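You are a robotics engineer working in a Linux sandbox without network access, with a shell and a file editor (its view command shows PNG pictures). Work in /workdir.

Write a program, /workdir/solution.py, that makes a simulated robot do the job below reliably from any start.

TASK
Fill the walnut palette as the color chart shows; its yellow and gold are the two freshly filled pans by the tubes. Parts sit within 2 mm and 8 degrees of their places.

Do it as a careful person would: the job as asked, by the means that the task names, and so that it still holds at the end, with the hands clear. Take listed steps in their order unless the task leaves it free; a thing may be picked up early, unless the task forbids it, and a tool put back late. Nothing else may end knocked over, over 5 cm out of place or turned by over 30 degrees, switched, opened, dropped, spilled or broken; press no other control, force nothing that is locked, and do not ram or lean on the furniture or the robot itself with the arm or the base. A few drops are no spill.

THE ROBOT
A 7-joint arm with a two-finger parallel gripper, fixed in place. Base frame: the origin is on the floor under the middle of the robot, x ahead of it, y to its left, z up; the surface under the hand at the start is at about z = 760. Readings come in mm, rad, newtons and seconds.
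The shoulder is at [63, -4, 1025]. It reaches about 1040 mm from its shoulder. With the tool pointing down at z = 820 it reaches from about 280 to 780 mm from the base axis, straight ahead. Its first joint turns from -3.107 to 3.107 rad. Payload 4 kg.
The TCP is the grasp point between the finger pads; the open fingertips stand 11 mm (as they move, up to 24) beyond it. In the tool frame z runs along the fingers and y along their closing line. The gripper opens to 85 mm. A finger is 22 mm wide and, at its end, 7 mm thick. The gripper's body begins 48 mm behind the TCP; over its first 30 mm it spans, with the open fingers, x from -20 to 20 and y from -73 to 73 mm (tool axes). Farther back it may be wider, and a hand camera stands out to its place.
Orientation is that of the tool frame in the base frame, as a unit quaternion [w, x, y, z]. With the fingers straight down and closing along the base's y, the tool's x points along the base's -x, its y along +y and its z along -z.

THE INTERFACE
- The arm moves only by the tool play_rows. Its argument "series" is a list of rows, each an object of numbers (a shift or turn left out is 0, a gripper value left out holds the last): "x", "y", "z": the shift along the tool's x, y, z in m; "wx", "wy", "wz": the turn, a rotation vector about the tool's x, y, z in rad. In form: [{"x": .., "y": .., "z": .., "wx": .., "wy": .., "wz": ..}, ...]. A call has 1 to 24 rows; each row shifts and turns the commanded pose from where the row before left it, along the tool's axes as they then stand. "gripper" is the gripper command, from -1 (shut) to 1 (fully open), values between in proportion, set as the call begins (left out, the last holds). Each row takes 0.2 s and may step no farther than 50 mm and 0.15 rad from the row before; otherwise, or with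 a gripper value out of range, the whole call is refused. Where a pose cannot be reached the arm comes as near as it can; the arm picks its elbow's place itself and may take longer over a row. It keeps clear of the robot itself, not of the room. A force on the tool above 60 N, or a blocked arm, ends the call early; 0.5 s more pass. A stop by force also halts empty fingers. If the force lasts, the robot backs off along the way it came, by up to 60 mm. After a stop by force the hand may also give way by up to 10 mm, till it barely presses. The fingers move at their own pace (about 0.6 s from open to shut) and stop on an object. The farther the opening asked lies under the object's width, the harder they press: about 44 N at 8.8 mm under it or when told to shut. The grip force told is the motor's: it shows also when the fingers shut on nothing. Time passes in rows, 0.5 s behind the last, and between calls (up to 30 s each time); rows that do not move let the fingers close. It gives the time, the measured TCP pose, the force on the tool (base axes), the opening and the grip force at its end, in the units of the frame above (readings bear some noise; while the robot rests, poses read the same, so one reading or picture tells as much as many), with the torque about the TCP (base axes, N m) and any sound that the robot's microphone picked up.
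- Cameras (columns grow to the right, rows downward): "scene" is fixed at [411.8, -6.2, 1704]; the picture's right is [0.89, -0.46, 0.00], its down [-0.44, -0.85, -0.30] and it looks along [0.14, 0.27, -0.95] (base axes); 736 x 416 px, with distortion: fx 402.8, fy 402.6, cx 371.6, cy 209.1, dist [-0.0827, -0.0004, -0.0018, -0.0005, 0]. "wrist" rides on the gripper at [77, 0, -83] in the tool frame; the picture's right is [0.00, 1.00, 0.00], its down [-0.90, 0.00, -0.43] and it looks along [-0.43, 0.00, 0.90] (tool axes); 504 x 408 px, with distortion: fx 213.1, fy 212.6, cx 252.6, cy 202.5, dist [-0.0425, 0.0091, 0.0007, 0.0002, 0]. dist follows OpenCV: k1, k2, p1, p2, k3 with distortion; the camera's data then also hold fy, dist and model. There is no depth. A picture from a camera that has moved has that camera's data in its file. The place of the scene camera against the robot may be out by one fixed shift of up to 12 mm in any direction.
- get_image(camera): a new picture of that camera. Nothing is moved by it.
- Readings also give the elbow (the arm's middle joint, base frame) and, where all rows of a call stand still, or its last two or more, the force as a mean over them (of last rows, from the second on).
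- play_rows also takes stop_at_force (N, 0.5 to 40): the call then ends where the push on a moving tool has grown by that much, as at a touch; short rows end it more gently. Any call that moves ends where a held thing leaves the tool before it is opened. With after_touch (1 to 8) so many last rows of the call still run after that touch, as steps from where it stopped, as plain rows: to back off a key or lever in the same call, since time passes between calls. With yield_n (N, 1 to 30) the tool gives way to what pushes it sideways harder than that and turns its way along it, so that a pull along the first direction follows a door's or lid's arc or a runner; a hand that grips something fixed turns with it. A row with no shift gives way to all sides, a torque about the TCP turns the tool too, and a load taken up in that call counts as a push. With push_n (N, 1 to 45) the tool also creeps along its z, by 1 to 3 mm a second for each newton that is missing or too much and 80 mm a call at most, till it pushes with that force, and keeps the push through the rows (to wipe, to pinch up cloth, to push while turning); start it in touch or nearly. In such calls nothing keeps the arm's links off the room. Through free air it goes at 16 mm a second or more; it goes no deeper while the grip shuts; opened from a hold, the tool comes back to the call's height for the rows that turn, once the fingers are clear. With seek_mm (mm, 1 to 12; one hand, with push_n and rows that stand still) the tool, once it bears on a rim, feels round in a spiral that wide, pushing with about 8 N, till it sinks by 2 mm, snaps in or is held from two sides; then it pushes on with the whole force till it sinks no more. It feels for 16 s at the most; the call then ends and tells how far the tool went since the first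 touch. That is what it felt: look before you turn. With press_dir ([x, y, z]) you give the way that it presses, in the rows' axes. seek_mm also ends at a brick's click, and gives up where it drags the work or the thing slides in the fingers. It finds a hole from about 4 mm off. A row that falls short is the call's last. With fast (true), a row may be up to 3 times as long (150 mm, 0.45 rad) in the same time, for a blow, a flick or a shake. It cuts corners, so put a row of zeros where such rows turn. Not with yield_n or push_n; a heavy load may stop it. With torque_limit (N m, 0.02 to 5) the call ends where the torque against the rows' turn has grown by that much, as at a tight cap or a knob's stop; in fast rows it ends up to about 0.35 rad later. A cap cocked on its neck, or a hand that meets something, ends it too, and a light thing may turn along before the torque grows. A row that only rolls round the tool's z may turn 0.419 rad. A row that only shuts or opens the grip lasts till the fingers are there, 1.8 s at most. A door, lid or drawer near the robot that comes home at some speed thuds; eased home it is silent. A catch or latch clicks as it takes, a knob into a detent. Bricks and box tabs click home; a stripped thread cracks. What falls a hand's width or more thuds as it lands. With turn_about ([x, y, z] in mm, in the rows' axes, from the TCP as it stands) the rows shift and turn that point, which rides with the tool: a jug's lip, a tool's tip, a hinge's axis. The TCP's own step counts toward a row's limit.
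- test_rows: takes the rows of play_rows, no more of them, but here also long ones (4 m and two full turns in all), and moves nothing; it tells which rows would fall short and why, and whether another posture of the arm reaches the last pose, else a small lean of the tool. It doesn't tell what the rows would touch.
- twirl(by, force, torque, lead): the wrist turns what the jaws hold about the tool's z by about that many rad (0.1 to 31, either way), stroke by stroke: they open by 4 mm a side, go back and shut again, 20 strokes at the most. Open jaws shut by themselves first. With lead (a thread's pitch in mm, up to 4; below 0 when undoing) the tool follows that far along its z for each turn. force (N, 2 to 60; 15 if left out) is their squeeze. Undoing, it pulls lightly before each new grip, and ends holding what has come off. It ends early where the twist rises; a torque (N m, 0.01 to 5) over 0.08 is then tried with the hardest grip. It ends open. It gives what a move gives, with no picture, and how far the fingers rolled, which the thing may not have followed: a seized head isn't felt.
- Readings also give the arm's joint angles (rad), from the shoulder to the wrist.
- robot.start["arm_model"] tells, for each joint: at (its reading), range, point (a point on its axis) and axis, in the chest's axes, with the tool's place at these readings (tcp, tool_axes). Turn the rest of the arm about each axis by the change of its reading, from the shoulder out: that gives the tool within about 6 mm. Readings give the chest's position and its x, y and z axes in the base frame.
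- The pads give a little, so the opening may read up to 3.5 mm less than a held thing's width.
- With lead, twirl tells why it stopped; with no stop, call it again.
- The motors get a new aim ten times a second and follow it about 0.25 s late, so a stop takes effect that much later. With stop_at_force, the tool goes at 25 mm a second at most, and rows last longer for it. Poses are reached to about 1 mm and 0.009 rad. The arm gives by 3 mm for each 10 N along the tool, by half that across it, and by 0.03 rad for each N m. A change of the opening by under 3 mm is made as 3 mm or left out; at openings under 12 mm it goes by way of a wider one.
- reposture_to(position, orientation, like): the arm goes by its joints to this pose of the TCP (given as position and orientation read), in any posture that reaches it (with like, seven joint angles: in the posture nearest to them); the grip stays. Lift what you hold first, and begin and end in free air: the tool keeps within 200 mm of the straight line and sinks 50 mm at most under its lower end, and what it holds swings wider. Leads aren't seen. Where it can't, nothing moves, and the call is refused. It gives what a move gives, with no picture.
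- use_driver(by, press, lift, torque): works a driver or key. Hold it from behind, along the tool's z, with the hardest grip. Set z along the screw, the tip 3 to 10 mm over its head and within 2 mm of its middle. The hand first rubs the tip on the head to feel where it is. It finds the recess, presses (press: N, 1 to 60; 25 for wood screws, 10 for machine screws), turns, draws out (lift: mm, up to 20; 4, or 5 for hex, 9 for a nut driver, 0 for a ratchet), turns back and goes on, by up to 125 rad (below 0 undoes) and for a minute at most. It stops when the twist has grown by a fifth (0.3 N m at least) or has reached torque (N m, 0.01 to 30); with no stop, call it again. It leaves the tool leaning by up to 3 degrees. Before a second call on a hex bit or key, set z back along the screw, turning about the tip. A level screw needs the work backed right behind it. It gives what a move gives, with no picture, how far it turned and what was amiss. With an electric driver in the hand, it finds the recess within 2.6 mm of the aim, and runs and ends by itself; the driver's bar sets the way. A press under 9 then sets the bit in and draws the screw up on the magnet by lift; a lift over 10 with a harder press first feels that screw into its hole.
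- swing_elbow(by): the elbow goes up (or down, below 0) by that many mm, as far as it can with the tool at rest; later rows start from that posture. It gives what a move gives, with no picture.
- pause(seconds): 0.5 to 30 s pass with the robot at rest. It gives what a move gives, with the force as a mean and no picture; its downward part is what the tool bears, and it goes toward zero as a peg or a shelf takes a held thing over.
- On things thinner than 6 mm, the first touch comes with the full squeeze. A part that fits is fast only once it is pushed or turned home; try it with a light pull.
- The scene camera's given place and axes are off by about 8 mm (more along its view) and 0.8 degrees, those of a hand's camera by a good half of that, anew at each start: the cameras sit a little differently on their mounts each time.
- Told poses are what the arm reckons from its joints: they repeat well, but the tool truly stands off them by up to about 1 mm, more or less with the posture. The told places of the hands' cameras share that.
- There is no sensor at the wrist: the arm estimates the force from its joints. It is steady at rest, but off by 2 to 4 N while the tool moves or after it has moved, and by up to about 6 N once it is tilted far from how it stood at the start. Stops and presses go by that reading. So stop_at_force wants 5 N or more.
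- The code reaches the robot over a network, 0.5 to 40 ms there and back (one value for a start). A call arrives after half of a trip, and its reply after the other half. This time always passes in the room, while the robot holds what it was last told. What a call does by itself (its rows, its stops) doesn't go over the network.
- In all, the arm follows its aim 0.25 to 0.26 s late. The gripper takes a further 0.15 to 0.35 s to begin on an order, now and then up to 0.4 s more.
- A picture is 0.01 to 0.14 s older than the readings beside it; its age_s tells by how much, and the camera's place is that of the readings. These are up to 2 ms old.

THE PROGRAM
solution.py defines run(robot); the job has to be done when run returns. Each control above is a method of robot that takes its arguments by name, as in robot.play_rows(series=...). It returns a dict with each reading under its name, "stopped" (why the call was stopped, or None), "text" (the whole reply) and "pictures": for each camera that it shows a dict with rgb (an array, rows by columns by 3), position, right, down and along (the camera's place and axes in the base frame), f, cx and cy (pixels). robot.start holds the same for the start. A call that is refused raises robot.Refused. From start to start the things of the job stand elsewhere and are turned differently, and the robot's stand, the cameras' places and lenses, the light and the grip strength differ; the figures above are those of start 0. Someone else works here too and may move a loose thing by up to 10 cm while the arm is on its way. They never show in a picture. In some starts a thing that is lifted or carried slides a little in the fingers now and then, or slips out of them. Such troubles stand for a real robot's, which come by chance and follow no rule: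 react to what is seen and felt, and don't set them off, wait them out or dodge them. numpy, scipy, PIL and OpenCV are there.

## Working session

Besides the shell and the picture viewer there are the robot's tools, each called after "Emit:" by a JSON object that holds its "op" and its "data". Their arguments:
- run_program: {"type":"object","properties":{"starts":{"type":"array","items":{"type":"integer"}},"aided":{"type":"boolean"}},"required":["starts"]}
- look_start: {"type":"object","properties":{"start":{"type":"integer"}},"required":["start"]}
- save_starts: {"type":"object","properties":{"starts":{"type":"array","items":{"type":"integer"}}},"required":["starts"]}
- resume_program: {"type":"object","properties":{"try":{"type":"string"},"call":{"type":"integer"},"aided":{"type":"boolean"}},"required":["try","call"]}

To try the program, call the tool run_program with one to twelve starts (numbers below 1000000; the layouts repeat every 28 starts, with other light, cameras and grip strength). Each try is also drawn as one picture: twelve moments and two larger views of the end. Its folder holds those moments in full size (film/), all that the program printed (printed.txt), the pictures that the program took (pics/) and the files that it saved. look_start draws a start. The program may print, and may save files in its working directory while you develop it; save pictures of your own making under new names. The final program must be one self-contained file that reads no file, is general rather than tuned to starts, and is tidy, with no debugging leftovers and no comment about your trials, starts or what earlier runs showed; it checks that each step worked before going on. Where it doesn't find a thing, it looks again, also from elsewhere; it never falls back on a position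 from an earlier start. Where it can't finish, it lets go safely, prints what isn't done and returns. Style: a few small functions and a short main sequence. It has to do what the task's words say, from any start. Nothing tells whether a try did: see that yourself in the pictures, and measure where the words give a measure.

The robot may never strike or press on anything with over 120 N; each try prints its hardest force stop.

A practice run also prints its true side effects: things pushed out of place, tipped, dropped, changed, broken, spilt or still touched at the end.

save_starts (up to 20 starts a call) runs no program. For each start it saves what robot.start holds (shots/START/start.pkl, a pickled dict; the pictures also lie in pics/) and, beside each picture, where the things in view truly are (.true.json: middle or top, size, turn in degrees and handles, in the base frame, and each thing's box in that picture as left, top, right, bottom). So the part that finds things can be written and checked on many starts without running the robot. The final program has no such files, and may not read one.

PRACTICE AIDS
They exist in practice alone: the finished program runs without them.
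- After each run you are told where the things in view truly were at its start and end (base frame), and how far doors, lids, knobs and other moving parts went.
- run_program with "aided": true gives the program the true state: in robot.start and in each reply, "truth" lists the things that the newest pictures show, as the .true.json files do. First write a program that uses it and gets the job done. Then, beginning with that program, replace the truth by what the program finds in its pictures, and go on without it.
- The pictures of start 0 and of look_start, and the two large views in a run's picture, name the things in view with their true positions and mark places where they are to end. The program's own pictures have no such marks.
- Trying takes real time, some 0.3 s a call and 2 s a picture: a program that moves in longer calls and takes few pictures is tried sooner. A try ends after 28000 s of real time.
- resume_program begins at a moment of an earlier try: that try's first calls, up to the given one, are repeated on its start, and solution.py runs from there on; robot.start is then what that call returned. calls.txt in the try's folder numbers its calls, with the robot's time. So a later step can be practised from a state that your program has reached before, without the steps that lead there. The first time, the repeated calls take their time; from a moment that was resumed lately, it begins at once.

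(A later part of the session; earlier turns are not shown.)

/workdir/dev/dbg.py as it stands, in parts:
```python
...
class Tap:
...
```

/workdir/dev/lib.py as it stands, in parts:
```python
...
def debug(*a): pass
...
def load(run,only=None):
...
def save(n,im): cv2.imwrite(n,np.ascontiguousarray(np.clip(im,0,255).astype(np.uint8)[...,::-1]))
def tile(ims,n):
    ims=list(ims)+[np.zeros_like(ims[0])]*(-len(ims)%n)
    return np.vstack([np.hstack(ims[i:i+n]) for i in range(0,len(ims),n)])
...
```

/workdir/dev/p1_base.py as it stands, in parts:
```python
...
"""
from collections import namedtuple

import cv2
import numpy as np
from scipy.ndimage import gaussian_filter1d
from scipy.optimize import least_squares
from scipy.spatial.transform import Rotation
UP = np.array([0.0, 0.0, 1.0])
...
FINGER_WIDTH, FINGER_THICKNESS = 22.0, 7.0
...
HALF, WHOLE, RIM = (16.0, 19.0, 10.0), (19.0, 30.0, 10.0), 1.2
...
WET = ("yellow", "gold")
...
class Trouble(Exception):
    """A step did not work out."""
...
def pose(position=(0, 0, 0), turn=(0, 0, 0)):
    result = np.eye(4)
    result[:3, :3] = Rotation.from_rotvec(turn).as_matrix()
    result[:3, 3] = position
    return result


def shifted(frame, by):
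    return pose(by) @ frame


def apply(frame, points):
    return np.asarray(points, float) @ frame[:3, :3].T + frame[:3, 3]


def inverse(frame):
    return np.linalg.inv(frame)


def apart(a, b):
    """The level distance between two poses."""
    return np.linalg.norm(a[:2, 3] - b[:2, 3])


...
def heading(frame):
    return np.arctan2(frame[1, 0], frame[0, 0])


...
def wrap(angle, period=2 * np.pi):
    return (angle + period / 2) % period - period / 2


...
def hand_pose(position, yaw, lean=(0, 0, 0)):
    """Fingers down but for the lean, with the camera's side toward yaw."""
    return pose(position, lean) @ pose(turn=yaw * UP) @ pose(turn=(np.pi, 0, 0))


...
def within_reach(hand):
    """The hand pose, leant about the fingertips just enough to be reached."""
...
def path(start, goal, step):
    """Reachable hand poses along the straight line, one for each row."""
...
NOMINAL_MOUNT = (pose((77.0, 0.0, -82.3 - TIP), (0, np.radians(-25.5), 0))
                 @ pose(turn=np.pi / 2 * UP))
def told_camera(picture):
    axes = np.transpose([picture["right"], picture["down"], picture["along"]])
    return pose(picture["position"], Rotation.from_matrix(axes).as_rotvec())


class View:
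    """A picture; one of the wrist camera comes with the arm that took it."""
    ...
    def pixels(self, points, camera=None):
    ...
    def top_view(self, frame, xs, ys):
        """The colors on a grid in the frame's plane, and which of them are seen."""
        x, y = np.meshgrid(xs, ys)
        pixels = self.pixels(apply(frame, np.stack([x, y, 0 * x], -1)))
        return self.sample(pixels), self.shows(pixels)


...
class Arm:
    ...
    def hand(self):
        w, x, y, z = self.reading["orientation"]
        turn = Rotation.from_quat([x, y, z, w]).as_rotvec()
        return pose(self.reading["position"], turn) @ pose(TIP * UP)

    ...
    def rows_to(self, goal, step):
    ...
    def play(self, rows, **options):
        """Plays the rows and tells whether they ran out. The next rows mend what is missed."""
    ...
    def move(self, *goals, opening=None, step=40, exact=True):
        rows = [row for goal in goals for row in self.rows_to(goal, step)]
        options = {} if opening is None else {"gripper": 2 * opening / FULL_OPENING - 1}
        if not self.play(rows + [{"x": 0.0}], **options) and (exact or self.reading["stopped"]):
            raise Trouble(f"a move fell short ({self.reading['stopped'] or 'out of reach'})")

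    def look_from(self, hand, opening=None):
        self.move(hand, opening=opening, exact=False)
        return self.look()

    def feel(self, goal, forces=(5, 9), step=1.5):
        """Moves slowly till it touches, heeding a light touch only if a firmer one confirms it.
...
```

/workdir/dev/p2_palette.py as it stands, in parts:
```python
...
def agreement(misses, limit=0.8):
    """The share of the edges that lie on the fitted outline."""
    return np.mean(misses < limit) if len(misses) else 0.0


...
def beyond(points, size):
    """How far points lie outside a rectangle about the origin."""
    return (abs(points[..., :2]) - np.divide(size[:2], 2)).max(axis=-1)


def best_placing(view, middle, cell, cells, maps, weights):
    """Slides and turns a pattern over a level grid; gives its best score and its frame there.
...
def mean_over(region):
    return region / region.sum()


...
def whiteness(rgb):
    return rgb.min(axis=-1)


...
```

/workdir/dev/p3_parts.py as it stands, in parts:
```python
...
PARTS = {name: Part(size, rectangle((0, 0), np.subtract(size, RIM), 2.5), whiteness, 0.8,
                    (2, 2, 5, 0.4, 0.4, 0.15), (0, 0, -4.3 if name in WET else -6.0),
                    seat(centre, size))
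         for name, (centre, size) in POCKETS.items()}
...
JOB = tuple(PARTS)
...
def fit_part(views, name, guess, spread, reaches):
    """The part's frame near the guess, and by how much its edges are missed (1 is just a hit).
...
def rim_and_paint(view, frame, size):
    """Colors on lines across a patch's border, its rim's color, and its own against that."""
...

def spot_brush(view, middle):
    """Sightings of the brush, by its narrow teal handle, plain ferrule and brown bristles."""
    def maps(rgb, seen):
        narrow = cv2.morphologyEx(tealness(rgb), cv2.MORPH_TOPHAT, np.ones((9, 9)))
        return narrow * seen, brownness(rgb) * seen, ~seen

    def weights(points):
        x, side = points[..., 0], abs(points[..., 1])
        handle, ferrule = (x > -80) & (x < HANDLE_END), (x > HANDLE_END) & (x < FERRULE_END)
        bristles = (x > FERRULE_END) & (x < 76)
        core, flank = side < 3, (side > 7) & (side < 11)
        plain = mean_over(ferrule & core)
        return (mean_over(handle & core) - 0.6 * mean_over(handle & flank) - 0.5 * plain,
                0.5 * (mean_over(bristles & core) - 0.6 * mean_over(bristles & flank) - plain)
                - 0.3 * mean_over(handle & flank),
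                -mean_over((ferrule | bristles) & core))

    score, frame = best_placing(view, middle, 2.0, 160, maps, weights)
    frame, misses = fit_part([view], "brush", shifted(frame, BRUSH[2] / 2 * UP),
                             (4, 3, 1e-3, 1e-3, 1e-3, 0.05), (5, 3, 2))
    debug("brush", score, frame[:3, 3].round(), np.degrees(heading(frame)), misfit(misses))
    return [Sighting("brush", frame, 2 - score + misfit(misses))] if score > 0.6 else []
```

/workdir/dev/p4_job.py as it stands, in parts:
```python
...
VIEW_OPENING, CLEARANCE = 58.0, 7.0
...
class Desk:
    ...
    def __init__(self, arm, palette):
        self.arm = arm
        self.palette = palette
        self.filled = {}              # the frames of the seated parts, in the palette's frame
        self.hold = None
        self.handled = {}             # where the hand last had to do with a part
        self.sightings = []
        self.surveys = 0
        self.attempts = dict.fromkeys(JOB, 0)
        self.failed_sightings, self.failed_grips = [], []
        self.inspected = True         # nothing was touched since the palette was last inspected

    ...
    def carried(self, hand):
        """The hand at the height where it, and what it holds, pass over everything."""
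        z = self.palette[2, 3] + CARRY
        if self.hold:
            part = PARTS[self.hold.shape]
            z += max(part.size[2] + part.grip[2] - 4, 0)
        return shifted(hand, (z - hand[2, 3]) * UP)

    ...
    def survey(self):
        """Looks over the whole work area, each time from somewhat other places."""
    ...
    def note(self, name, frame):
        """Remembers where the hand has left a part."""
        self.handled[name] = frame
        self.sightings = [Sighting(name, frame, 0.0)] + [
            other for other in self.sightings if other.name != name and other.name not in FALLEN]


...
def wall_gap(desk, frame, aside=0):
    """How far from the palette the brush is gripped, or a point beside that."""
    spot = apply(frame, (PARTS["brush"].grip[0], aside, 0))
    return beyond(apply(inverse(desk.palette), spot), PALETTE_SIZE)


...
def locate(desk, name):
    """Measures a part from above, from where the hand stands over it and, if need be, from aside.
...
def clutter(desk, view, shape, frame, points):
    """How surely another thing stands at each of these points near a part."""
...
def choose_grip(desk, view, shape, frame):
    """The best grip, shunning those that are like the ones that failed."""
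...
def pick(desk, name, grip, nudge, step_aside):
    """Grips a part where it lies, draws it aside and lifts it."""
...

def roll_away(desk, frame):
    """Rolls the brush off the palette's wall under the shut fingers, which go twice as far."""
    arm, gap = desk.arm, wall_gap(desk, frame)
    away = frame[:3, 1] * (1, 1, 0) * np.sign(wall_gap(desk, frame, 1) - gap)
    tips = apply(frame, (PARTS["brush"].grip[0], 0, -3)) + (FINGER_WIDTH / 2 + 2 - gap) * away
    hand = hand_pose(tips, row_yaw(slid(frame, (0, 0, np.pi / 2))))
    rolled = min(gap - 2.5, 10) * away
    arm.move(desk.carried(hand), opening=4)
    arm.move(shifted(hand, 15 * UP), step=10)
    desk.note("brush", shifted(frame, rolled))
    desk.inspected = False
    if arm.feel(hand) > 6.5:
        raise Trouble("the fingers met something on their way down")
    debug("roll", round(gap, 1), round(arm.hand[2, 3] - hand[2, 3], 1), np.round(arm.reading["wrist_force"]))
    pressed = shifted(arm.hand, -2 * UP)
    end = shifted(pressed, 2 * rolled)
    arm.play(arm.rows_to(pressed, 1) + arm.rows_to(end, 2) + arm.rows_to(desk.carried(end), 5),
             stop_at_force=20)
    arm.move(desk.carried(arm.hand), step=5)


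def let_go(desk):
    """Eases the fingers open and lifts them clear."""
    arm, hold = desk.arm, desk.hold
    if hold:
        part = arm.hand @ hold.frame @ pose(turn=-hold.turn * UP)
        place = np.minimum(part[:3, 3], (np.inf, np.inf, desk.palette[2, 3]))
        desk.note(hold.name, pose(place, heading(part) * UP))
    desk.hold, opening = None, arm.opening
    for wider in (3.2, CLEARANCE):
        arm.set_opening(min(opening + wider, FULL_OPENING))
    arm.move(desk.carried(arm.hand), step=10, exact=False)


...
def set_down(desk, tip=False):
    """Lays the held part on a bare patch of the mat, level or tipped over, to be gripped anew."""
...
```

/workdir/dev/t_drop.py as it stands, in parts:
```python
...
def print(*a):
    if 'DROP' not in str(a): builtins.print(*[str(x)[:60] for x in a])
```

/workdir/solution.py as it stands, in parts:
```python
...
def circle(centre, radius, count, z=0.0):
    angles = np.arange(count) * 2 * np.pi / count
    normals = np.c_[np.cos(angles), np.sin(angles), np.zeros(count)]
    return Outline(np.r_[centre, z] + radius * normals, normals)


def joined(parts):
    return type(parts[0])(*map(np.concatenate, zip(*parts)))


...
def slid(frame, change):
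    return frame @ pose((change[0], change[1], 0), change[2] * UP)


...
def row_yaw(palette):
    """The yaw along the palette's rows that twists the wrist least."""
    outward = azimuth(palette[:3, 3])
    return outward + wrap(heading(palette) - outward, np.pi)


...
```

```bash
cd /workdir; cat dev/p2_palette.py; echo ------; cat dev/t_gold.py; echo -----; cat dev/lib.py; echo ----; cat /tmp/r9.py; echo; cat /tmp/pairs.py; cat dev/dbg.py
```

```text
# ---------------------------------------------------------------- fitting outlines

Outline = namedtuple("Outline", "points normals")
Edges = namedtuple("Edges", "points pixels across")
PROFILE_STEP = 0.15


def rectangle(centre, size, spacing, z=0.0):
    """Points along the sides of a rectangle, with their outward normals."""
    points, normals = [], []
    for axis in (0, 1):
        count = max(2, int(size[1 - axis] / spacing))
        along = np.linspace(-0.5, 0.5, count + 2)[1:-1] * size[1 - axis]
        for side in (-1, 1):
            normal = side * np.eye(3)[axis]
            middle = np.r_[centre, z] + normal * size[axis] / 2
            points += [middle + t * np.eye(3)[1 - axis] for t in along]
            normals += [normal] * count
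    return Outline(np.array(points), np.array(normals))


def circle(centre, radius, count, z=0.0):
    angles = np.arange(count) * 2 * np.pi / count
    normals = np.c_[np.cos(angles), np.sin(angles), np.zeros(count)]
    return Outline(np.r_[centre, z] + radius * normals, normals)


def joined(parts):
    return type(parts[0])(*map(np.concatenate, zip(*parts)))


def subset(part, keep):
    return type(part)(*(values[keep] for values in part))


def find_edges(view, camera, frame, outline, image, reach, ridge=False):
    """Looks across the outline for the steepest outward rise, or the brightest ridge."""
    across = np.arange(-reach - 2, reach + 2, PROFILE_STEP)
    tangents = np.cross(UP, outline.normals)
    grid = (outline.points[:, None, None] + outline.normals[:, None, None] * across[:, None, None]
            + tangents[:, None, None] * np.linspace(-1.6, 1.6, 5)[:, None])
    pixels = view.pixels(apply(frame, grid), camera)
    profiles = view.sample(pixels, image).mean(axis=2)
    response = gaussian_filter1d(-profiles if ridge else profiles, 0.45 / PROFILE_STEP,
                                 order=1 + ridge, mode="nearest")
    best = np.where(abs(across) <= reach, response, -np.inf).argmax(axis=1)
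    rows = np.arange(len(best))
    along = unit(pixels[rows, best, -1] - pixels[rows, best, 0])
    edges = Edges(outline.points, pixels[rows, best, 2], along[:, ::-1] * (1, -1))
    return subset(edges, view.shows(pixels).all(axis=(1, 2)))


def fit_outline(views, place, match, spread, reaches):
    """Finds the change, of about the given spread, that lays an outline on its edges.

    place(change, view) gives the poses of the camera and of the thing, and
    match(view, camera, frame, reach) the edges near the thing's outline.
    Also returns by how many pixels each edge is missed.
    """
    def misses(change):
        parts = []
        for view, edges in zip(views, found):
            camera, frame = place(change, view)
            gaps = view.pixels(apply(frame, edges.points), camera) - edges.pixels
            parts.append((gaps * edges.across).sum(axis=1))
        return np.concatenate(parts)

    change, spread = np.zeros(len(spread)), np.array(spread, float)
    for reach in reaches:
        found = [match(view, *place(change, view), reach) for view in views]
        change = least_squares(lambda c: np.r_[misses(c) / max(0.35, reach / 3), c / spread],
                               change, loss="soft_l1", x_scale=spread, max_nfev=12).x
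    return change, abs(misses(change))


def agreement(misses, limit=0.8):
    """The share of the edges that lie on the fitted outline."""
    return np.mean(misses < limit) if len(misses) else 0.0


def slid(frame, change):
    return frame @ pose((change[0], change[1], 0), change[2] * UP)


def beyond(points, size):
    """How far points lie outside a rectangle about the origin."""
    return (abs(points[..., :2]) - np.divide(size[:2], 2)).max(axis=-1)


def best_placing(view, middle, cell, cells, maps, weights):
    """Slides and turns a pattern over a level grid; gives its best score and its frame there.

    maps(rgb, seen) gives some features of the picture, and weights(points)
    for each of them what it counts at these points of the pattern.
    """
    grid = np.arange(-cells, cells + 1) * cell
    features = [np.float32(feature) for feature in maps(*view.top_view(middle, grid, grid))]
    x, y = np.meshgrid(*[np.arange(-48, 49) * cell] * 2)
    best = (-np.inf, None)
    for yaw in np.radians(np.arange(0, 360, 3)):
        points = apply(pose(turn=-yaw * UP), np.stack([x, y, 0 * x], -1))
        score = sum(cv2.filter2D(feature, -1, weight)
                    for feature, weight in zip(features, weights(points)))
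        row, column = np.unravel_index(score.argmax(), score.shape)
        if score.max() > best[0]:
            best = (score.max(), middle @ pose((grid[column], grid[row], 0), yaw * UP))
    return best


def mean_over(region):
    return region / region.sum()


def brownness(rgb, least=0.08):
    red, green, blue = np.moveaxis(rgb, -1, 0)
    return np.clip(((red - blue) / (red + green + blue + 20) - least) / 0.1, 0, 1) * (red > green)


def tealness(rgb):
    red, green, blue = np.moveaxis(rgb, -1, 0)
    return np.clip(((np.minimum(green, blue) - red) / (red + green + 20) - 0.08) / 0.15, 0, 1)


def whiteness(rgb):
    return rgb.min(axis=-1)


# ---------------------------------------------------------------- the palette

BORDER = rectangle((0, 0), PALETTE_SIZE, 7, -BEVEL)
RECESSES = {name: rectangle(pocket.centre, np.add(pocket.size, POCKET_PLAY), 8, -BEVEL)
            for name, pocket in POCKETS.items()}
RECESSES["dish"] = circle(WELL_CENTRE, WELL_RADIUS, 16, -BEVEL)
RECESSES["brush"] = rectangle(GROOVE_CENTRE, GROOVE_SIZE, 10, -BEVEL)
# How far edges are sought, step by step, for a poor first guess and for a good one.
NARROWINGS = ((40, 30, 20, 14, 10, 6, 4, 2, 1.5, 1.2, 1), (12, 8, 5, 2, 1.5, 1.2, 1))


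def palette_matcher(filled):
    """Matches the palette's border and, from near, its empty recesses and its pans' rims."""
    empty = [outline for name, outline in RECESSES.items() if name not in filled]
    rims = [rectangle(frame[:2, 3], np.subtract(POCKETS[name].size, RIM), 8, frame[2, 3])
            for name, frame in filled.items() if name in POCKETS and frame is not None]

    def match(view, camera, frame, reach):
        eye = apply(inverse(frame), camera[:3, 3])
        facing = ((eye - BORDER.points) * BORDER.normals).sum(axis=1) > -2
        foot = BORDER.points - np.outer(facing, (PALETTE_SIZE[2] - BEVEL) * UP)
        red, blue = view.rgb[..., 0].copy(), view.rgb[..., 2]
        if reach >= 3:
            return find_edges(view, camera, frame, Outline(foot, BORDER.normals), blue - red, reach)
        parts = [find_edges(view, camera, frame, subset(BORDER, ~facing), blue - red, reach)]
        if empty:
            parts.append(find_edges(view, camera, frame, joined(empty), red, reach))
        if rims:
            parts.append(find_edges(view, camera, frame, joined(rims), whiteness(view.rgb),
                                    reach, ridge=True))
        return joined(parts)
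    return match


def fit_palette(view, guess, filled, spread, reaches):
    """The palette's pose near the guess, and the share of its edges that agree."""
    def place(change, view):
        return view.camera, slid(guess, change) @ pose(change[3] * UP, (*change[4:], 0))

    change, misses = fit_outline([view], place, palette_matcher(filled),
                                 spread * np.array([1, 1, 0.01, 0.3, 0.002, 0.002]), reaches)
    return slid(guess, change), agreement(misses)


def spot_palette(view, z):
    """The likeliest place of a walnut board of the palette's size, either way round."""
    def maps(rgb, seen):
        brown = brownness(rgb, 0.05)
        return brown * seen, np.where(seen, brown, 0.3)

    def weights(points):
        outside = beyond(points, PALETTE_SIZE)
        return mean_over(outside < 0), -2 * mean_over((outside > 4) & (outside < 20))

    return best_placing(view, pose((400, 0, z)), 4.0, 160, maps, weights)


def row_yaw(palette):
    """The yaw along the palette's rows that twists the wrist least."""
    outward = azimuth(palette[:3, 3])
    return outward + wrap(heading(palette) - outward, np.pi)


def overviews(arm, z, near):
    """Pictures of the desk from high up, first near a given place if there is one."""
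    spots = [] if near is None else [near[:2] + 50 * unit(near[:2] - SHOULDER[:2])]
    spots += [SHOULDER[:2] + 560 * np.array([np.cos(angle), np.sin(angle)])
              for angle in np.radians((35, 5, -25, 60))]
    if near is None:
        yield View(arm.robot.start["pictures"]["scene"])
    for spot in spots:
        yield arm.look_from(camera_over(np.r_[spot, z + 330], azimuth(spot)), FULL_OPENING)
        yield arm.look_from_above()


def find_palette(arm, z, filled, near=None):
    for overview in overviews(arm, z, near):
        score, guess = spot_palette(overview, z)
        if score < 0.47:
            continue
        for _ in range(2):
            view = arm.look_from(camera_over(apply(guess, (0, 0, 210)), row_yaw(guess))
                                 @ pose((60, 0, 0)), FULL_OPENING)
            _, guess = spot_palette(view, z)
            fits = [fit_palette(view, slid(guess, (0, 0, turn)), filled, 10, reaches[:-2])
                    for turn in (0, np.pi) for reaches in NARROWINGS]
            palette, share = max(fits, key=lambda fit: fit[1])
            debug("palette", score, [f[1] for f in fits])
            if share > 0.7:
                return palette
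    raise Trouble("the walnut palette is not to be seen")


def fit_mount(views, mount, palette):
    """Fits the camera's place on the hand and the palette's place to several views."""
    def place(change, view):
        return view.hand @ mount @ pose(change[3:6], change[6:]), slid(palette, change)

    spread = [8, 8, 0.03] + [6] * 3 + [0.015] * 3
    change, misses = max((fit_outline(views, place, palette_matcher({}), spread, reaches)
                          for reaches in NARROWINGS), key=lambda fit: agreement(fit[1]))
    debug("mount", np.round(change, 4), agreement(misses), np.median(misses))
    if agreement(misses) < 0.68:
        raise Trouble("the views of the palette disagree")
    return mount @ pose(change[3:6], change[6:]), slid(palette, change)


def calibrate(arm, palette):
    """Views the palette from opposite sides and feels its height; returns its pose."""
    along = row_yaw(palette)
    across = along - np.sign(along - azimuth(palette[:3, 3])) * np.pi / 2
    views = [arm.look_from(camera_over(apply(palette, (0, 0, 140)), yaw) @ pose((ahead, 0, 0)))
             for yaw, ahead in ((along, 90), (along, -30), (across, 20),
                                (2 * across - along, 90), (2 * across - along, -30))]
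    arm.mount, palette = fit_mount(views, arm.mount, palette)
    bare = hand_pose(apply(palette, (0, -27, 0)), 2 * across - along)
    arm.move(shifted(bare, 30 * UP), opening=4)
    arm.move(shifted(bare, 15 * UP))
    short = arm.feel(shifted(bare, -12 * UP), forces=(5, 5), step=2.0)
    rise = (short - 12) * UP
    arm.move(shifted(bare, rise + 30 * UP))
    debug("rise", rise)
    if short < 1.5:
        raise Trouble("the palette's top is not to be felt")
    arm.mount, palette = fit_mount(views, pose(-rise) @ arm.mount, shifted(palette, rise))
    return palette


------


def empties(view, G):
    out = []; white = whiteness(view.rgb); o = PARTS['gold'].outline
    for f in [slid(G, (x, y, np.radians(t))) for x, y, t in ((11.3, -19, 111.4), (-13.8, -16, 70.5))]:
        best = (-1e9,)
        g = np.arange(-9, 9.1, 0.75); xy = np.stack([*np.meshgrid(g, g), np.zeros((len(g), len(g)))], -1).reshape(-1, 1, 3)
        for a in range(-90, 90, 3):
            r = pose(turn=np.radians(a) * UP)
            rim, outer = (view.sample(view.pixels(apply(f, xy + apply(r, o.points + k * o.normals))), white) for k in (0, 1.8))
            s = (np.minimum(rim, 220) - 0.5 * outer).mean(axis=1)
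            if s.max() > best[0]: best = (s.max(), a, np.linalg.norm(xy[s.argmax()]))
        out.append(f'{best[1]:d}deg {best[2]:.0f}mm')
    return out
def work(desk):
    desk.survey()
    view, shape, frame = locate(desk, 'gold')
    grip = choose_grip(desk, view, shape, frame)
    nudge, step = way_out(desk, view, frame, grip)
    pick(desk, 'gold', grip, nudge, step)
    held = [l for l in open('debug.txt') if 'held' in l][-1].split('held')[1].strip()
    after = desk.arm.look_from(view.hand)
    set_down(desk)
    G = frame if step @ frame[:3, 1] > 0 else slid(frame, (0, 0, np.pi))
    print(round(grip.turn, 1), held, empties(after, G))
    g = np.arange(-42, 42, 0.34)
    im = np.vstack([v.top_view(G, g - 5, -g[:190] - 20)[0] for v in (view, after)])
    cv2.imwrite('pair.png', np.clip(im, 0, 255).astype(np.uint8)[..., ::-1])
    desk.filled = dict.fromkeys(JOB)
_run = run
def run(robot): _run(Tap(robot))
-----
import glob,pickle,sys,os,time
for f in sorted(glob.glob('/workdir/dev/p[0-9]_*.py')): exec(compile(open(f).read(),f,'exec'))
def debug(*a): pass
np.set_printoptions(suppress=True,linewidth=200,precision=2)
def load(run,only=None):
    d=pickle.load(open(f'/workdir/runs/{run}/log.pkl','rb'))
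    from types import SimpleNamespace as NS
    for k,l in enumerate(d['log']):
        if only is not None and k not in only: l['pic']=None; continue
        if l['pic']['rgb'].shape[1]!=504: l['view']=View(l['pic']); continue
        c=[c for c in d['calls'] if c[0]<l['n']][-1]; w,x,y,z=c[2]
        P=pose(c[1],Rotation.from_quat([x,y,z,w]).as_rotvec())@pose(TIP*UP)
        l['view']=View(l['pic'],NS(hand=P,mount=d['mount'],opening=l['opening']))
    return d
def save(n,im): cv2.imwrite(n,np.ascontiguousarray(np.clip(im,0,255).astype(np.uint8)[...,::-1]))
def tile(ims,n):
    ims=list(ims)+[np.zeros_like(ims[0])]*(-len(ims)%n)
    return np.vstack([np.hstack(ims[i:i+n]) for i in range(0,len(ims),n)])
COL=[]
def debug_color(f,c): COL.append((f[:3,3],c))
def recal(d):
    vs=[l['view'] for l in d['log'] if l['tag']=='cal']
    d['mount'],d['palette']=fit_mount(vs,d['mount'],d['palette'])
    for l in d['log']: l['view']=View(l['pic'],d['mount'],l['opening'])
    return d
----
exec(open('/workdir/dev/lib.py').read())
import json
from types import SimpleNamespace as NS
def view(run,k,op):
    f=sorted(glob.glob(f'{run}/pics/*_wrist.png'))[k]
    p=json.load(open(f.replace('.png','.json'))); p['rgb']=cv2.imread(f)[...,::-1]
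    return View(p,NS(hand=told_camera(p)@inverse(NOMINAL_MOUNT),mount=NOMINAL_MOUNT,opening=op))
def empty_pans(view, place):
    frames = []
    for hole, guess, size, _ in white_shapes(view, lambda *_: place[2, 3] - HALF[2]):
        if (hole and abs(size + 2 * RIM - HALF[:2]).max() < 2.5 and apart(guess, place) < 80
                and all(apart(guess, other) > 5 for other in frames)):
            fits = [fit_part([view], "gold", turned, (2, 2, 1e-3, 1e-4, 1e-4, 0.15), (2.5, 1.5, 1.2)) for turned in level_guesses("gold", guess)]
            frame, misses = min(fits, key=lambda fit: misfit(fit[1]))
            paint = np.median(rim_and_paint(view, frame, size)[2], axis=(0, 1))
            if agreement(misses, 1) > 0.8 and np.ptp(paint) < 0.3 * paint.max():
                frames.append(frame); INFO.append((round(agreement(misses,1),2),round(np.ptp(paint)/paint.max(),2)))
    return frames
import re
ims=[]
for run in sorted(glob.glob('/workdir/runs/06[0456]_*')):
    if not os.path.exists(run+'/pair.png'): continue
    g=np.array(re.search(r'measure gold \[(.*?)\]',open(run+'/debug.txt').read())[1].split(),float); g[2]=770
    va,vb=view(run,-4,58),(view(run,-2,16) if '/066' in run else view(run,-1,58))
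    place=pose(g); out=[]; t=time.time(); row=[]
    for v in (va,vb):
        INFO=[]; fs=empty_pans(v,place); out.append((len(fs),min([i[0] for i in INFO],default=0),max([i[1] for i in INFO],default=0)))
        im=v.rgb.copy()
        for f in fs: cv2.polylines(im,[np.int32(v.pixels(apply(f,[(-8,-9.5,0),(8,-9.5,0),(8,9.5,0),(-8,9.5,0)])).round())],True,(255,0,0),1)
        c=np.int32(v.pixels(g)); row.append(np.pad(im,((100,100),(100,100),(0,0)))[c[1]+100-60:c[1]+100+40,c[0]+100-80:c[0]+100+100])
    print(run[-13:],np.array(out).tolist(),round(time.time()-t,1)); ims.append(np.vstack(row))
save('/tmp/a.png',tile(ims,8))

import glob,sys,cv2,numpy as np
ims=[]
for f in sorted(glob.glob(f'/workdir/runs/{sys.argv[1]}_start*/pair.png')):
    im=cv2.imread(f); cv2.putText(im,f.split('/')[3],(3,14),0,0.45,(0,255,255),1); ims.append(im)
n=4 if len(ims)<=8 else 6
ims+=[0*ims[0]]*(-len(ims)%n)
cv2.imwrite('/tmp/a.png',np.vstack([np.hstack(ims[i:i+n]) for i in range(0,len(ims),n)]))


# ---- development only
import pickle, time
LOG=[];TAG=[''];TAP=[None];LAST={}
def debug(*a):
    open("debug.txt","a").write(f"[{TAP[0].n} p{len(LOG)-1}] "+" ".join(map(str,a)).replace('np.float64','')+"\n")
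def debug_color(f,c): pass
def debug_drift(view, hold):
    guess = view.hand @ hold.frame
    frame, misses = fit_part([view], hold.name, guess, (3, 0.01, 0.01, 1e-4, 1e-4, 1e-4), (3, 1.5))
    LOG[-1]['hold']=(hold.name,hold.frame)
    tr=[t for t in LOG[-1]['truth'] or [] if tkey(t['name'])==hold.name]
    debug("drift", hold.name, round(apply(inverse(guess), frame[:3, 3])[0], 2), round(agreement(misses,1),2), len(misses),
          'true',[(apply(inverse(guess),t['centre'])+(0,0,5)).round(1).tolist()+[t['tilt']] for t in tr])
def tkey(n): return 'yellow' if 'aryl' in n else 'gold' if 'quin' in n else n.split()[0]
class Tap:
    def __init__(s,r): s._r=r; s.start=r.start; s.Refused=r.Refused; s.last=r.start; s.n=0; TAP[0]=s; s.pos={}; s.calls=[]; s.extra=[]
    def __getattr__(s,k):
        f=getattr(s._r,k)
        def g(**kw):
            out=f(**kw); s.n+=1
            if k=='get_image':
                LOG.append(dict(n=s.n,pic=dict(out['pictures'][kw['camera']]),truth=out.get('truth'),opening=s.last['gripper_width'],joints=s.last['joint angles'],tag=TAG[0]))
            elif 'position' in out:
                s.last=out
                s.calls.append((s.n,out['position'],out['orientation'],out['gripper_width'],out['gripper_force'],out['wrist_force'],out['stopped'],out.get('truth')));s.extra.append((s.n,k,kw,out['joint angles'],out['elbow'],out['text']))
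                if out['stopped'] and 'as much as was asked' not in out['stopped']: debug('  !!',k,out['stopped'][:200])
                if 'sound' in out['text'] or 'thud' in out['text']: debug('  SOUND',out['text'][-200:])
            for t in out.get('truth') or []:
                p=np.array(t['centre']); q=s.pos.get(t['name'])
                if q is not None and np.linalg.norm(p-q[0])>2.5 and np.linalg.norm(p-np.array(s.last['position'])+25*UP)>20 and not q[1]:
                    debug('  MOVED',t['name'],q[0],p,t['tilt'])
                s.pos[t['name']]=(p,np.linalg.norm(p-np.array(s.last['position'])+25*UP)<20)
            return out
        return g
def dump(**kw): pickle.dump(dict(log=LOG,calls=TAP[0].calls,extra=TAP[0].extra,**kw),open('log.pkl','wb'))
def report(desk): debug('palette',desk.palette[:3,3].round(1),np.degrees(heading(desk.palette)))
```

```bash
cd /workdir; python3 /tmp/pairs.py 064; ls runs | tail -40 | tr '\n' ' '
```

```text
055_start6015 056_start6015 057_start6015 058_start6015 059_start6015 060_start7002 060_start7006 060_start7012 060_start7014 060_start7015 060_start7018 060_start7023 060_start7027 061_start7002 062_start7002 063_start7002 064_start7002 064_start7006 064_start7012 064_start7014 064_start7015 064_start7018 064_start7023 064_start7027 065_start7002 065_start7006 065_start7012 065_start7014 065_start7015 065_start7018 065_start7023 065_start7027 066_start7002 066_start7006 066_start7012 066_start7014 066_start7015 066_start7018 066_start7023 066_start7027 
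```

View /tmp/a.png

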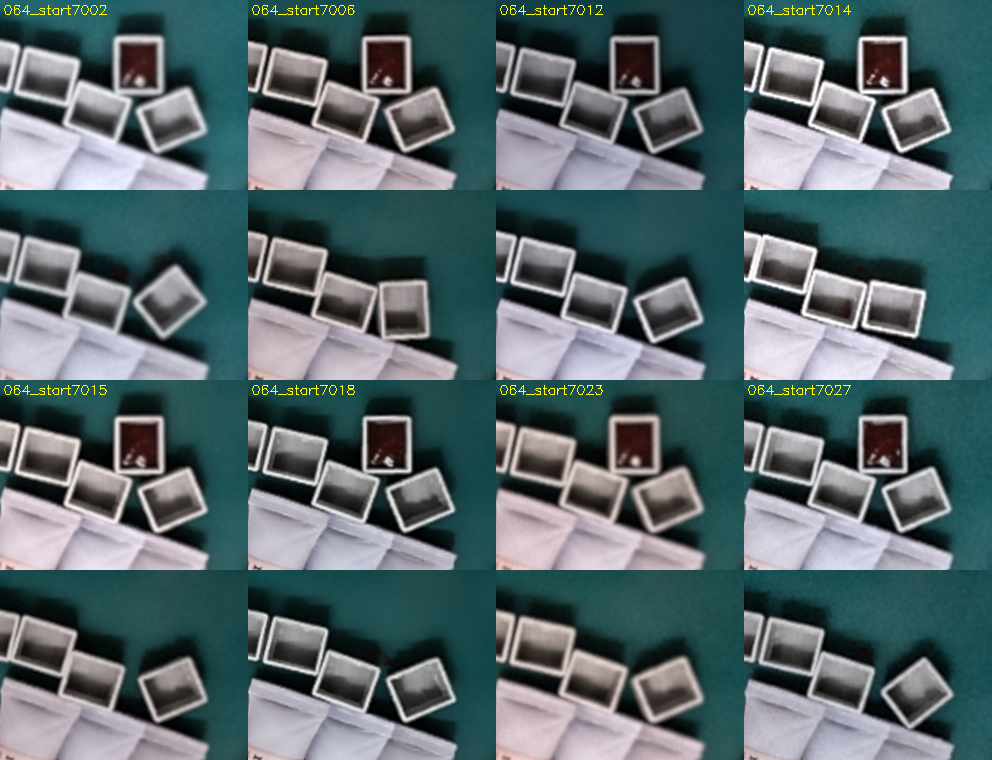

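```bash
cd /workdir; cp -r dev dev_bak7; python3 - <<'E'
import re
p='/workdir/dev/p2_palette.py'; s=open(p).read()
old=s[s.index('def best_placing'):s.index('def mean_over')]
new='''def placings(view, middle, cell, cells, maps, weights):
    """Slides and turns a pattern over a level grid; yields scores and frames, the best first.

    maps(rgb, seen) gives some features of the picture, and weights(points)
    for each of them what it counts at these points of the pattern.
    """
    grid = np.arange(-cells, cells + 1) * cell
    features = [np.float32(feature) for feature in maps(*view.top_view(middle, grid, grid))]
    x, y = np.meshgrid(*[np.arange(-48, 49) * cell] * 2)
    best, yaws = np.full(features[0].shape, -np.inf), 0
    for yaw in np.radians(np.arange(0, 360, 3)):
        points = apply(pose(turn=-yaw * UP), np.stack([x, y, 0 * x], -1))
        score = sum(cv2.filter2D(feature, -1, weight)
                    for feature, weight in zip(features, weights(points)))
        best, yaws = np.maximum(score, best), np.where(score > best, yaw, yaws)
    while True:
        row, column = peak = np.unravel_index(best.argmax(), best.shape)
        yield best[peak], middle @ pose((grid[column], grid[row], 0), yaws[peak] * UP)
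        best[np.hypot(grid - grid[column], grid[:, None] - grid[row]) < 13] = -np.inf


'''
s=s.replace(old,new).replace("return best_placing(view, pose((400, 0, z)), 4.0, 160, maps, weights)","return next(placings(view, pose((400, 0, z)), 4.0, 160, maps, weights))")
open(p,'w').write(s)
p='/workdir/dev/p3_parts.py'; s=open(p).read()
s=s.replace("best_placing(view, middle, 2.0, 160, maps, weights)","next(placings(view, middle, 2.0, 160, maps, weights))")
open(p,'w').write(s)
E
grep -n best_placing dev/p*.py
cat > /tmp/r9.py <<'E'
exec(open('/workdir/dev/lib.py').read())
import json,re,itertools
from types import SimpleNamespace as NS
def view(run,k,op):
    f=sorted(glob.glob(f'{run}/pics/*_wrist.png'))[k]
    p=json.load(open(f.replace('.png','.json'))); p['rgb']=cv2.imread(f)[...,::-1]
    return View(p,NS(hand=told_camera(p)@inverse(NOMINAL_MOUNT),mount=NOMINAL_MOUNT,opening=op))
def empty_pans(view, place):
    def maps(rgb, seen):
        white = whiteness(rgb)
        ridge = cv2.morphologyEx(white, cv2.MORPH_TOPHAT, np.ones((7, 7)))
        return [np.clip(ridge / cv2.dilate(white + 20, np.ones((21, 21))) / 0.15, 0, 1) * seen]

    def weights(points):
        inset = -beyond(points, HALF)
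        return [mean_over(abs(inset - RIM / 2) < 0.5) - mean_over(abs(inset - 3) < 1)]
    frames=[]
    for score, guess in itertools.islice(placings(view, place, 0.6, 130, maps, weights),7):
        frame, misses = fit_part([view], "gold", guess, (2, 2, 1e-3, 1e-4, 1e-4, 0.15), (1.5, 1.2))
        paint = np.median(rim_and_paint(view, frame, np.array(HALF[:2])-RIM)[2], axis=(0, 1))
        INFO.append((round(score,2),round(agreement(misses,1),2),round(np.ptp(paint)/paint.max(),2)))
        if score>0.5: frames.append(frame)
    return frames
ims=[]
for run in sorted(glob.glob('/workdir/runs/06[0456]_*')):
    if not os.path.exists(run+'/pair.png'): continue
    g=np.array(re.search(r'measure gold \[(.*?)\]',open(run+'/debug.txt').read())[1].split(),float)
    va,vb=view(run,-4,58),(view(run,-2,16) if '/066' in run else view(run,-1,58))
    place=pose(g); out=[]; t=time.time(); row=[]
    for v in (va,vb):
        INFO=[]; fs=empty_pans(v,place); out.append(' '.join('%d/%d/%d'%tuple(100*np.array(i)) for i in INFO[:6]))
        im=v.rgb.copy()
        for f in fs: cv2.polylines(im,[np.int32(v.pixels(apply(f,[(-8,-9.5,0),(8,-9.5,0),(8,9.5,0),(-8,9.5,0)])).round())],True,(255,0,0),1)
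        c=np.int32(v.pixels(g)); row.append(np.pad(im,((200,200),(200,200),(0,0)))[c[1]+200-60:c[1]+200+60,c[0]+200-90:c[0]+200+90])
    print(run[-13:-9],run[-4:],' | '.join(out),round(time.time()-t,1),g[2]); ims.append(np.vstack(row))
save('/tmp/a.png',tile(ims,8))
E
python3 /tmp/r9.py
```

```text
060_ 7002 86/100/2 80/100/2 78/100/1 78/100/2 65/100/46 43/62/56 | 88/100/1 84/100/0 82/100/1 81/100/0 43/62/5 43/62/7 1.3 769.2
060_ 7006 85/100/2 85/100/5 83/100/7 76/100/88 71/100/63 63/100/9 | 87/100/9 87/100/9 78/100/5 77/100/88 65/100/10 54/100/2 1.3 769.7
060_ 7012 90/96/89 88/100/2 86/100/1 85/100/1 83/100/3 78/100/58 | 89/96/89 89/100/3 88/96/1 83/100/3 82/96/2 47/50/1 1.3 770.9
060_ 7014 86/100/5 86/100/3 80/100/5 78/100/5 77/100/62 49/73/5 | 87/100/5 81/100/5 80/100/5 79/100/3 49/72/1 42/54/7 1.3 770.6
060_ 7015 83/100/9 78/100/7 75/100/7 73/100/80 59/100/62 57/100/9 | 83/100/7 82/100/7 76/100/7 72/100/81 67/100/5 41/62/2 1.3 770.3
060_ 7018 91/100/2 90/96/0 88/83/3 80/100/64 74/100/1 46/57/62 | 91/100/2 88/96/0 88/88/1 87/100/2 42/57/21 39/79/2 1.4 770.7
060_ 7023 89/88/91 86/96/5 85/100/7 82/100/5 81/100/3 81/100/7 | 90/100/7 87/96/5 86/100/9 84/79/5 83/79/92 44/50/7 1.4 770.4
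060_ 7027 88/83/3 86/83/3 85/38/2 74/62/62 71/71/2 48/67/25 | 87/83/0 82/79/3 81/54/3 70/71/5 45/62/23 44/82/5 1.4 770.4
064_ 7002 83/100/1 80/100/2 80/100/0 73/100/1 67/100/50 41/54/5 | 83/100/1 81/100/0 78/100/0 77/100/0 45/75/5 41/42/5 1.4 769.5
064_ 7006 86/100/7 85/100/5 82/100/5 77/100/88 71/100/63 70/100/9 | 89/96/9 85/100/9 82/100/5 78/100/3 77/100/87 57/100/3 1.3 769.2
064_ 7012 90/100/1 89/100/89 88/100/2 88/100/2 84/92/2 79/100/62 | 90/92/89 88/100/2 88/100/1 85/100/2 80/100/3 50/54/1 1.4 770.7
064_ 7014 89/100/5 86/100/3 82/100/7 81/100/3 76/100/67 48/38/1 | 92/100/5 85/57/2 84/100/2 76/100/5 48/50/1 41/67/7 1.4 770.2
064_ 7015 79/100/7 76/100/7 74/96/7 73/100/81 59/100/7 56/100/57 | 76/100/7 76/83/5 73/100/81 72/79/5 59/100/7 40/54/5 1.3 771.0
064_ 7018 93/100/3 88/100/3 86/88/0 79/100/61 76/100/2 46/42/61 | 92/100/0 92/88/2 87/100/2 75/100/5 37/38/1 36/71/1 1.4 771.0
064_ 7023 89/79/92 88/100/5 87/71/7 85/100/7 83/100/9 80/100/50 | 90/100/7 89/100/5 89/100/7 85/67/7 85/57/91 44/80/5 1.4 769.7
064_ 7027 88/50/5 88/83/1 85/88/1 71/65/5 69/83/63 49/46/58 | 88/96/2 85/88/5 85/54/2 68/71/5 44/46/25 43/78/9 1.4 770.8
065_ 7002 88/100/1 82/100/2 76/100/0 72/100/1 63/100/47 41/79/9 | 85/92/2 84/100/1 79/100/0 73/100/0 44/42/21 41/79/5 1.4 769.9
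065_ 7006 87/100/5 86/100/9 79/100/5 78/100/88 66/100/11 66/100/62 | 88/100/7 82/100/5 81/100/2 80/100/89 63/100/7 37/75/3 1.4 770.1
065_ 7012 92/100/3 87/100/5 87/100/1 85/100/2 83/100/91 72/100/62 | 90/100/2 86/100/3 85/100/1 85/100/1 83/100/91 46/38/2 1.4 771.3
065_ 7014 86/100/5 84/100/2 83/96/5 82/88/3 78/100/62 49/54/0 | 87/100/3 84/100/3 79/100/3 76/96/5 49/57/1 44/62/10 1.3 769.8
065_ 7018 92/100/2 89/100/1 88/100/2 79/100/64 78/100/2 49/57/57 | 89/100/0 88/82/2 88/92/0 78/100/1 40/67/1 39/46/1 1.4 771.0
065_ 7023 87/96/92 86/100/3 83/100/7 82/100/5 80/100/7 80/100/50 | 88/100/5 87/100/5 86/92/91 85/100/7 83/96/5 45/100/3 1.4 771.1
065_ 7027 88/79/3 87/96/5 82/50/7 82/96/3 72/100/62 49/57/23 | 88/75/5 85/43/5 84/75/3 83/100/2 46/75/20 42/71/2 1.5 771.3
066_ 7002 85/100/0 78/100/1 77/100/0 73/100/1 65/100/46 42/75/5 | 84/100/1 79/100/0 79/100/0 77/100/0 42/62/17 40/33/9 1.4 770.2
066_ 7006 85/100/9 84/100/7 80/100/7 77/100/88 69/100/66 61/100/10 | 86/100/11 84/100/7 78/100/5 76/100/2 57/100/85 39/71/5 1.4 770.4
066_ 7012 90/100/0 89/100/2 88/100/91 85/96/3 84/96/1 76/100/62 | 87/100/2 87/100/3 86/100/3 80/96/2 63/94/88 47/54/1 1.4 770.5
066_ 7014 87/100/5 85/96/5 82/100/3 82/79/5 79/100/62 48/57/0 | 89/92/5 87/100/5 83/100/5 80/88/5 50/67/3 44/50/18 1.4 769.7
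066_ 7015 81/100/5 74/100/5 74/100/7 73/100/81 61/100/63 61/100/5 | 80/100/7 76/100/5 75/100/9 65/100/5 46/100/81 41/67/3 1.3 769.9
066_ 7018 93/100/5 90/79/3 90/100/0 79/100/66 79/100/5 48/54/60 | 91/100/1 88/100/1 87/100/0 87/75/2 39/75/55 38/50/2 1.4 770.7
066_ 7023 89/57/92 89/79/7 88/100/3 85/100/9 82/100/7 80/100/51 | 0/0/10 0/0/0 0/0/0 0/0/0 0/0/0 0/0/0 1.3 769.7Traceback (most recent call last):
  File "/tmp/r9.py", line 35, in <module>
    print(run[-13:-9],run[-4:],' | '.join(out),round(time.time()-t,1),g[2]); ims.append(np.vstack(row))
                                                                                        ~~~~~~~~~^^^^^
    return _nx.concatenate(arrs, 0, dtype=dtype, casting=casting)
           ~~~~~~~~~~~~~~~^^^^^^^^^^^^^^^^^^^^^^^^^^^^^^^^^^^^^^^
ValueError: all the input array dimensions except for the concatenation axis must match exactly, but along dimension 1, the array at index 0 has size 180 and the array at index 1 has size 13
```

```bash
cd /workdir; sed -i "s#runs/06\[0456\]_\*#runs/06[04]_*#; s#    print(run\[-13:-9\].*; ims.append#    ims.append#; s#score>0.5:#score>0.52 and INFO[-1][2]<0.3:#" /tmp/r9.py; python3 /tmp/r9.py
```

```text
(no output)
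```

View /tmp/a.png

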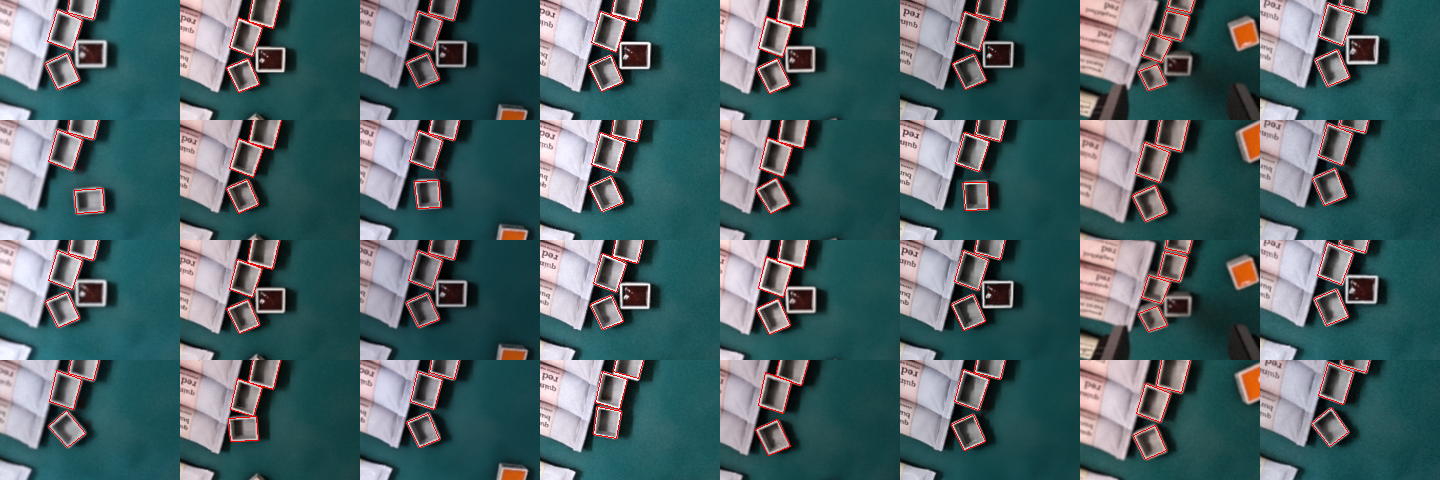

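```bash
cd /workdir; python3 - <<'E'
p='/workdir/dev/p1_base.py'; s=open(p).read()
s=s.replace("from collections import namedtuple\n","from collections import namedtuple\nfrom itertools import takewhile\n").replace("from scipy.optimize import least_squares","from scipy.optimize import least_squares, linear_sum_assignment")
open(p,'w').write(s)
p='/workdir/dev/p3_parts.py'; s=open(p).read()
s=s.replace('''def spot_brush(view, middle):''','''def empty_pans(view, middle):
    """The frames of the colorless half pans that stand about a place at the height of their rims."""
    def maps(rgb, seen):
        white = whiteness(rgb)
        ridge = cv2.morphologyEx(white, cv2.MORPH_TOPHAT, np.ones((7, 7)))
        return [np.clip(ridge / cv2.dilate(white + 20, np.ones((21, 21))) / 0.15, 0, 1) * seen]

    def weights(points):
        inset = -beyond(points, HALF)
        return [mean_over(abs(inset - RIM / 2) < 0.5) - mean_over(abs(inset - 3) < 1)]

    def colorless(frame):
        color = np.median(rim_and_paint(view, frame, np.subtract(HALF[:2], RIM))[2], axis=(0, 1))
        return np.ptp(color) < 0.25 * color.max()

    rims = takewhile(lambda rim: rim[0] > 0.52, placings(view, middle, 0.6, 130, maps, weights))
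    return [frame for _, frame in rims if colorless(frame)]


def spot_brush(view, middle):''')
open(p,'w').write(s)
p='/workdir/dev/p4_job.py'; s=open(p).read()
s=s.replace('''        self.sightings = []
        self.surveys = 0
''','''        self.untouched = {}           # a view of each wet pan, and its frame, before it was taken
        self.sightings = []
        self.surveys = 0
''')
old=s[s.index('def roll_away'):s.index('def let_go')]
new='''def stroke(arm, lifted, hand, depth, moves):
    """Sets the shut fingers on a thing and moves them by each of these shifts and turns.

    The thing's top is so deep over the given hand pose; lifted(hand) is clear of everything.
    """
'''
new='''def stroke(desk, hand, shift, turn=0.0):
    """Presses the shut fingers on a thing's top, at this pose, then shifts and turns them."""
    arm = desk.arm
    arm.move(desk.carried(hand), opening=4)
    arm.move(shifted(hand, 12 * UP), step=10)
    desk.inspected = False
    if arm.feel(shifted(hand, -3 * UP)) > 6.5:
        raise Trouble("the fingers met something on their way down")
    debug("stroke", round(arm.hand[2, 3] - hand[2, 3], 1), np.round(arm.reading["wrist_force"]), shift.round(1), round(np.degrees(turn)))
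    pressed = shifted(arm.hand, -2 * UP)
    moved = shifted(pressed, shift)
    end = pose(moved[:3, 3], turn * UP) @ shifted(moved, -moved[:3, 3])
    arm.play([row for goal, step in ((pressed, 1), (moved, 2), (end, 2), (desk.carried(end), 5))
              for row in arm.rows_to(goal, step)], stop_at_force=20)
    arm.move(desk.carried(arm.hand), step=5)


def roll_away(desk, frame):
    """Rolls the brush off the palette's wall under the fingers, which go twice as far."""
    gap = wall_gap(desk, frame)
    away = frame[:3, 1] * (1, 1, 0) * np.sign(wall_gap(desk, frame, 1) - gap)
    tips = apply(frame, (PARTS["brush"].grip[0], 0, 0)) + (FINGER_WIDTH / 2 + 2 - gap) * away
    rolled = min(gap - 2.5, 10) * away
    desk.note("brush", shifted(frame, rolled))
    stroke(desk, hand_pose(tips, row_yaw(slid(frame, (0, 0, np.pi / 2)))), 2 * rolled)


'''
s=s.replace(old,new)
s=s.replace('''    grip = choose_grip(desk, view, shape, frame)
    desk.failed_grips.append''','''    if name in WET:
        desk.untouched.setdefault(name, (view, frame))
    grip = choose_grip(desk, view, shape, frame)
    desk.failed_grips.append''')
s=s.rstrip('\n')+'''


# ---------------------------------------------------------------- the empty pans

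def turn_home(pan, home):
    return wrap(heading(home) - heading(pan), np.pi)


def turn_back(desk, view, pan, home):
    """Slides an empty pan to where it has room near its home, and turns it as it stood there."""
    def cost(shift):
        blocked = clutter(desk, view, "gold", pan, pan[:3, 3] + shift + room).sum()
        return blocked + apart(shifted(pan, shift), home) / 10 + np.linalg.norm(shift) / 15

    room = joined([circle((0, 0), radius, 6 * radius) for radius in (9, 12, 15)]).points
    shifts = joined([circle((0, 0), radius, 16) for radius in range(0, 25, 4)]).points
    turn = turn_home(pan, home)
    yaw = row_yaw(slid(pan, (0, 0, (np.pi + turn) / 2))) - turn / 2
    stroke(desk, within_reach(hand_pose(pan[:3, 3], yaw)), min(shifts, key=cost), turn)


def restore_empties(desk, before, wet):
    """Sets right the empty pans that stood against a wet one and were disturbed as it was taken."""
    homes = empty_pans(before, wet)
    beside = [k for k, home in enumerate(homes) if apart(home, wet) < 26]
    for _ in range(5 * bool(beside)):
        view = desk.arm.look_from(before.hand, VIEW_OPENING)
        pans = empty_pans(view, wet)
        gaps = np.array([[apart(pan, home) for pan in pans] for home in homes])
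        pairs = [(pans[j], homes[k]) for k, j in zip(*linear_sum_assignment(np.sqrt(gaps)))
                 if k in beside]
        debug("empties", len(homes), len(pans), [(round(apart(*pair)), round(np.degrees(turn_home(*pair)))) for pair in pairs])
        strays = [pair for pair in pairs if apart(*pair) > 40 or abs(turn_home(*pair)) > 0.35]
        if not strays:
            return len(pairs) == len(beside)
        turn_back(desk, view, *strays[0])
    return not beside
'''
open(p,'w').write(s)
E
cat > dev/t_tidy.py <<'E'


def work(desk):
    desk.survey()
    view, shape, frame = locate(desk, 'gold')
    grip = choose_grip(desk, view, shape, frame)
    pick(desk, 'gold', grip, 0 * UP, 0 * UP)
    after = desk.arm.look_from(view.hand)
    set_down(desk)
    ok = restore_empties(desk, view, frame)
    end = desk.arm.look_from(view.hand)
    print(ok, *[l.split('] ', 1)[1].strip() for l in open('debug.txt') if 'empties' in l or 'stroke' in l or '!!' in l], sep='\n')
    g = np.arange(-50, 50, 0.5)
    im = np.vstack([v.top_view(frame, g, -g)[0] for v in (view, after, end)])
    cv2.imwrite('pair.png', np.clip(im, 0, 255).astype(np.uint8)[..., ::-1])
    desk.filled = dict.fromkeys(JOB)
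_run = run
def run(robot): _run(Tap(robot))
E
cd dev; cat p[0-9]_*.py dbg.py t_tidy.py > ../solution.py; python3 -c "import ast;ast.parse(open('../solution.py').read())"
```

```text
(no output)
```

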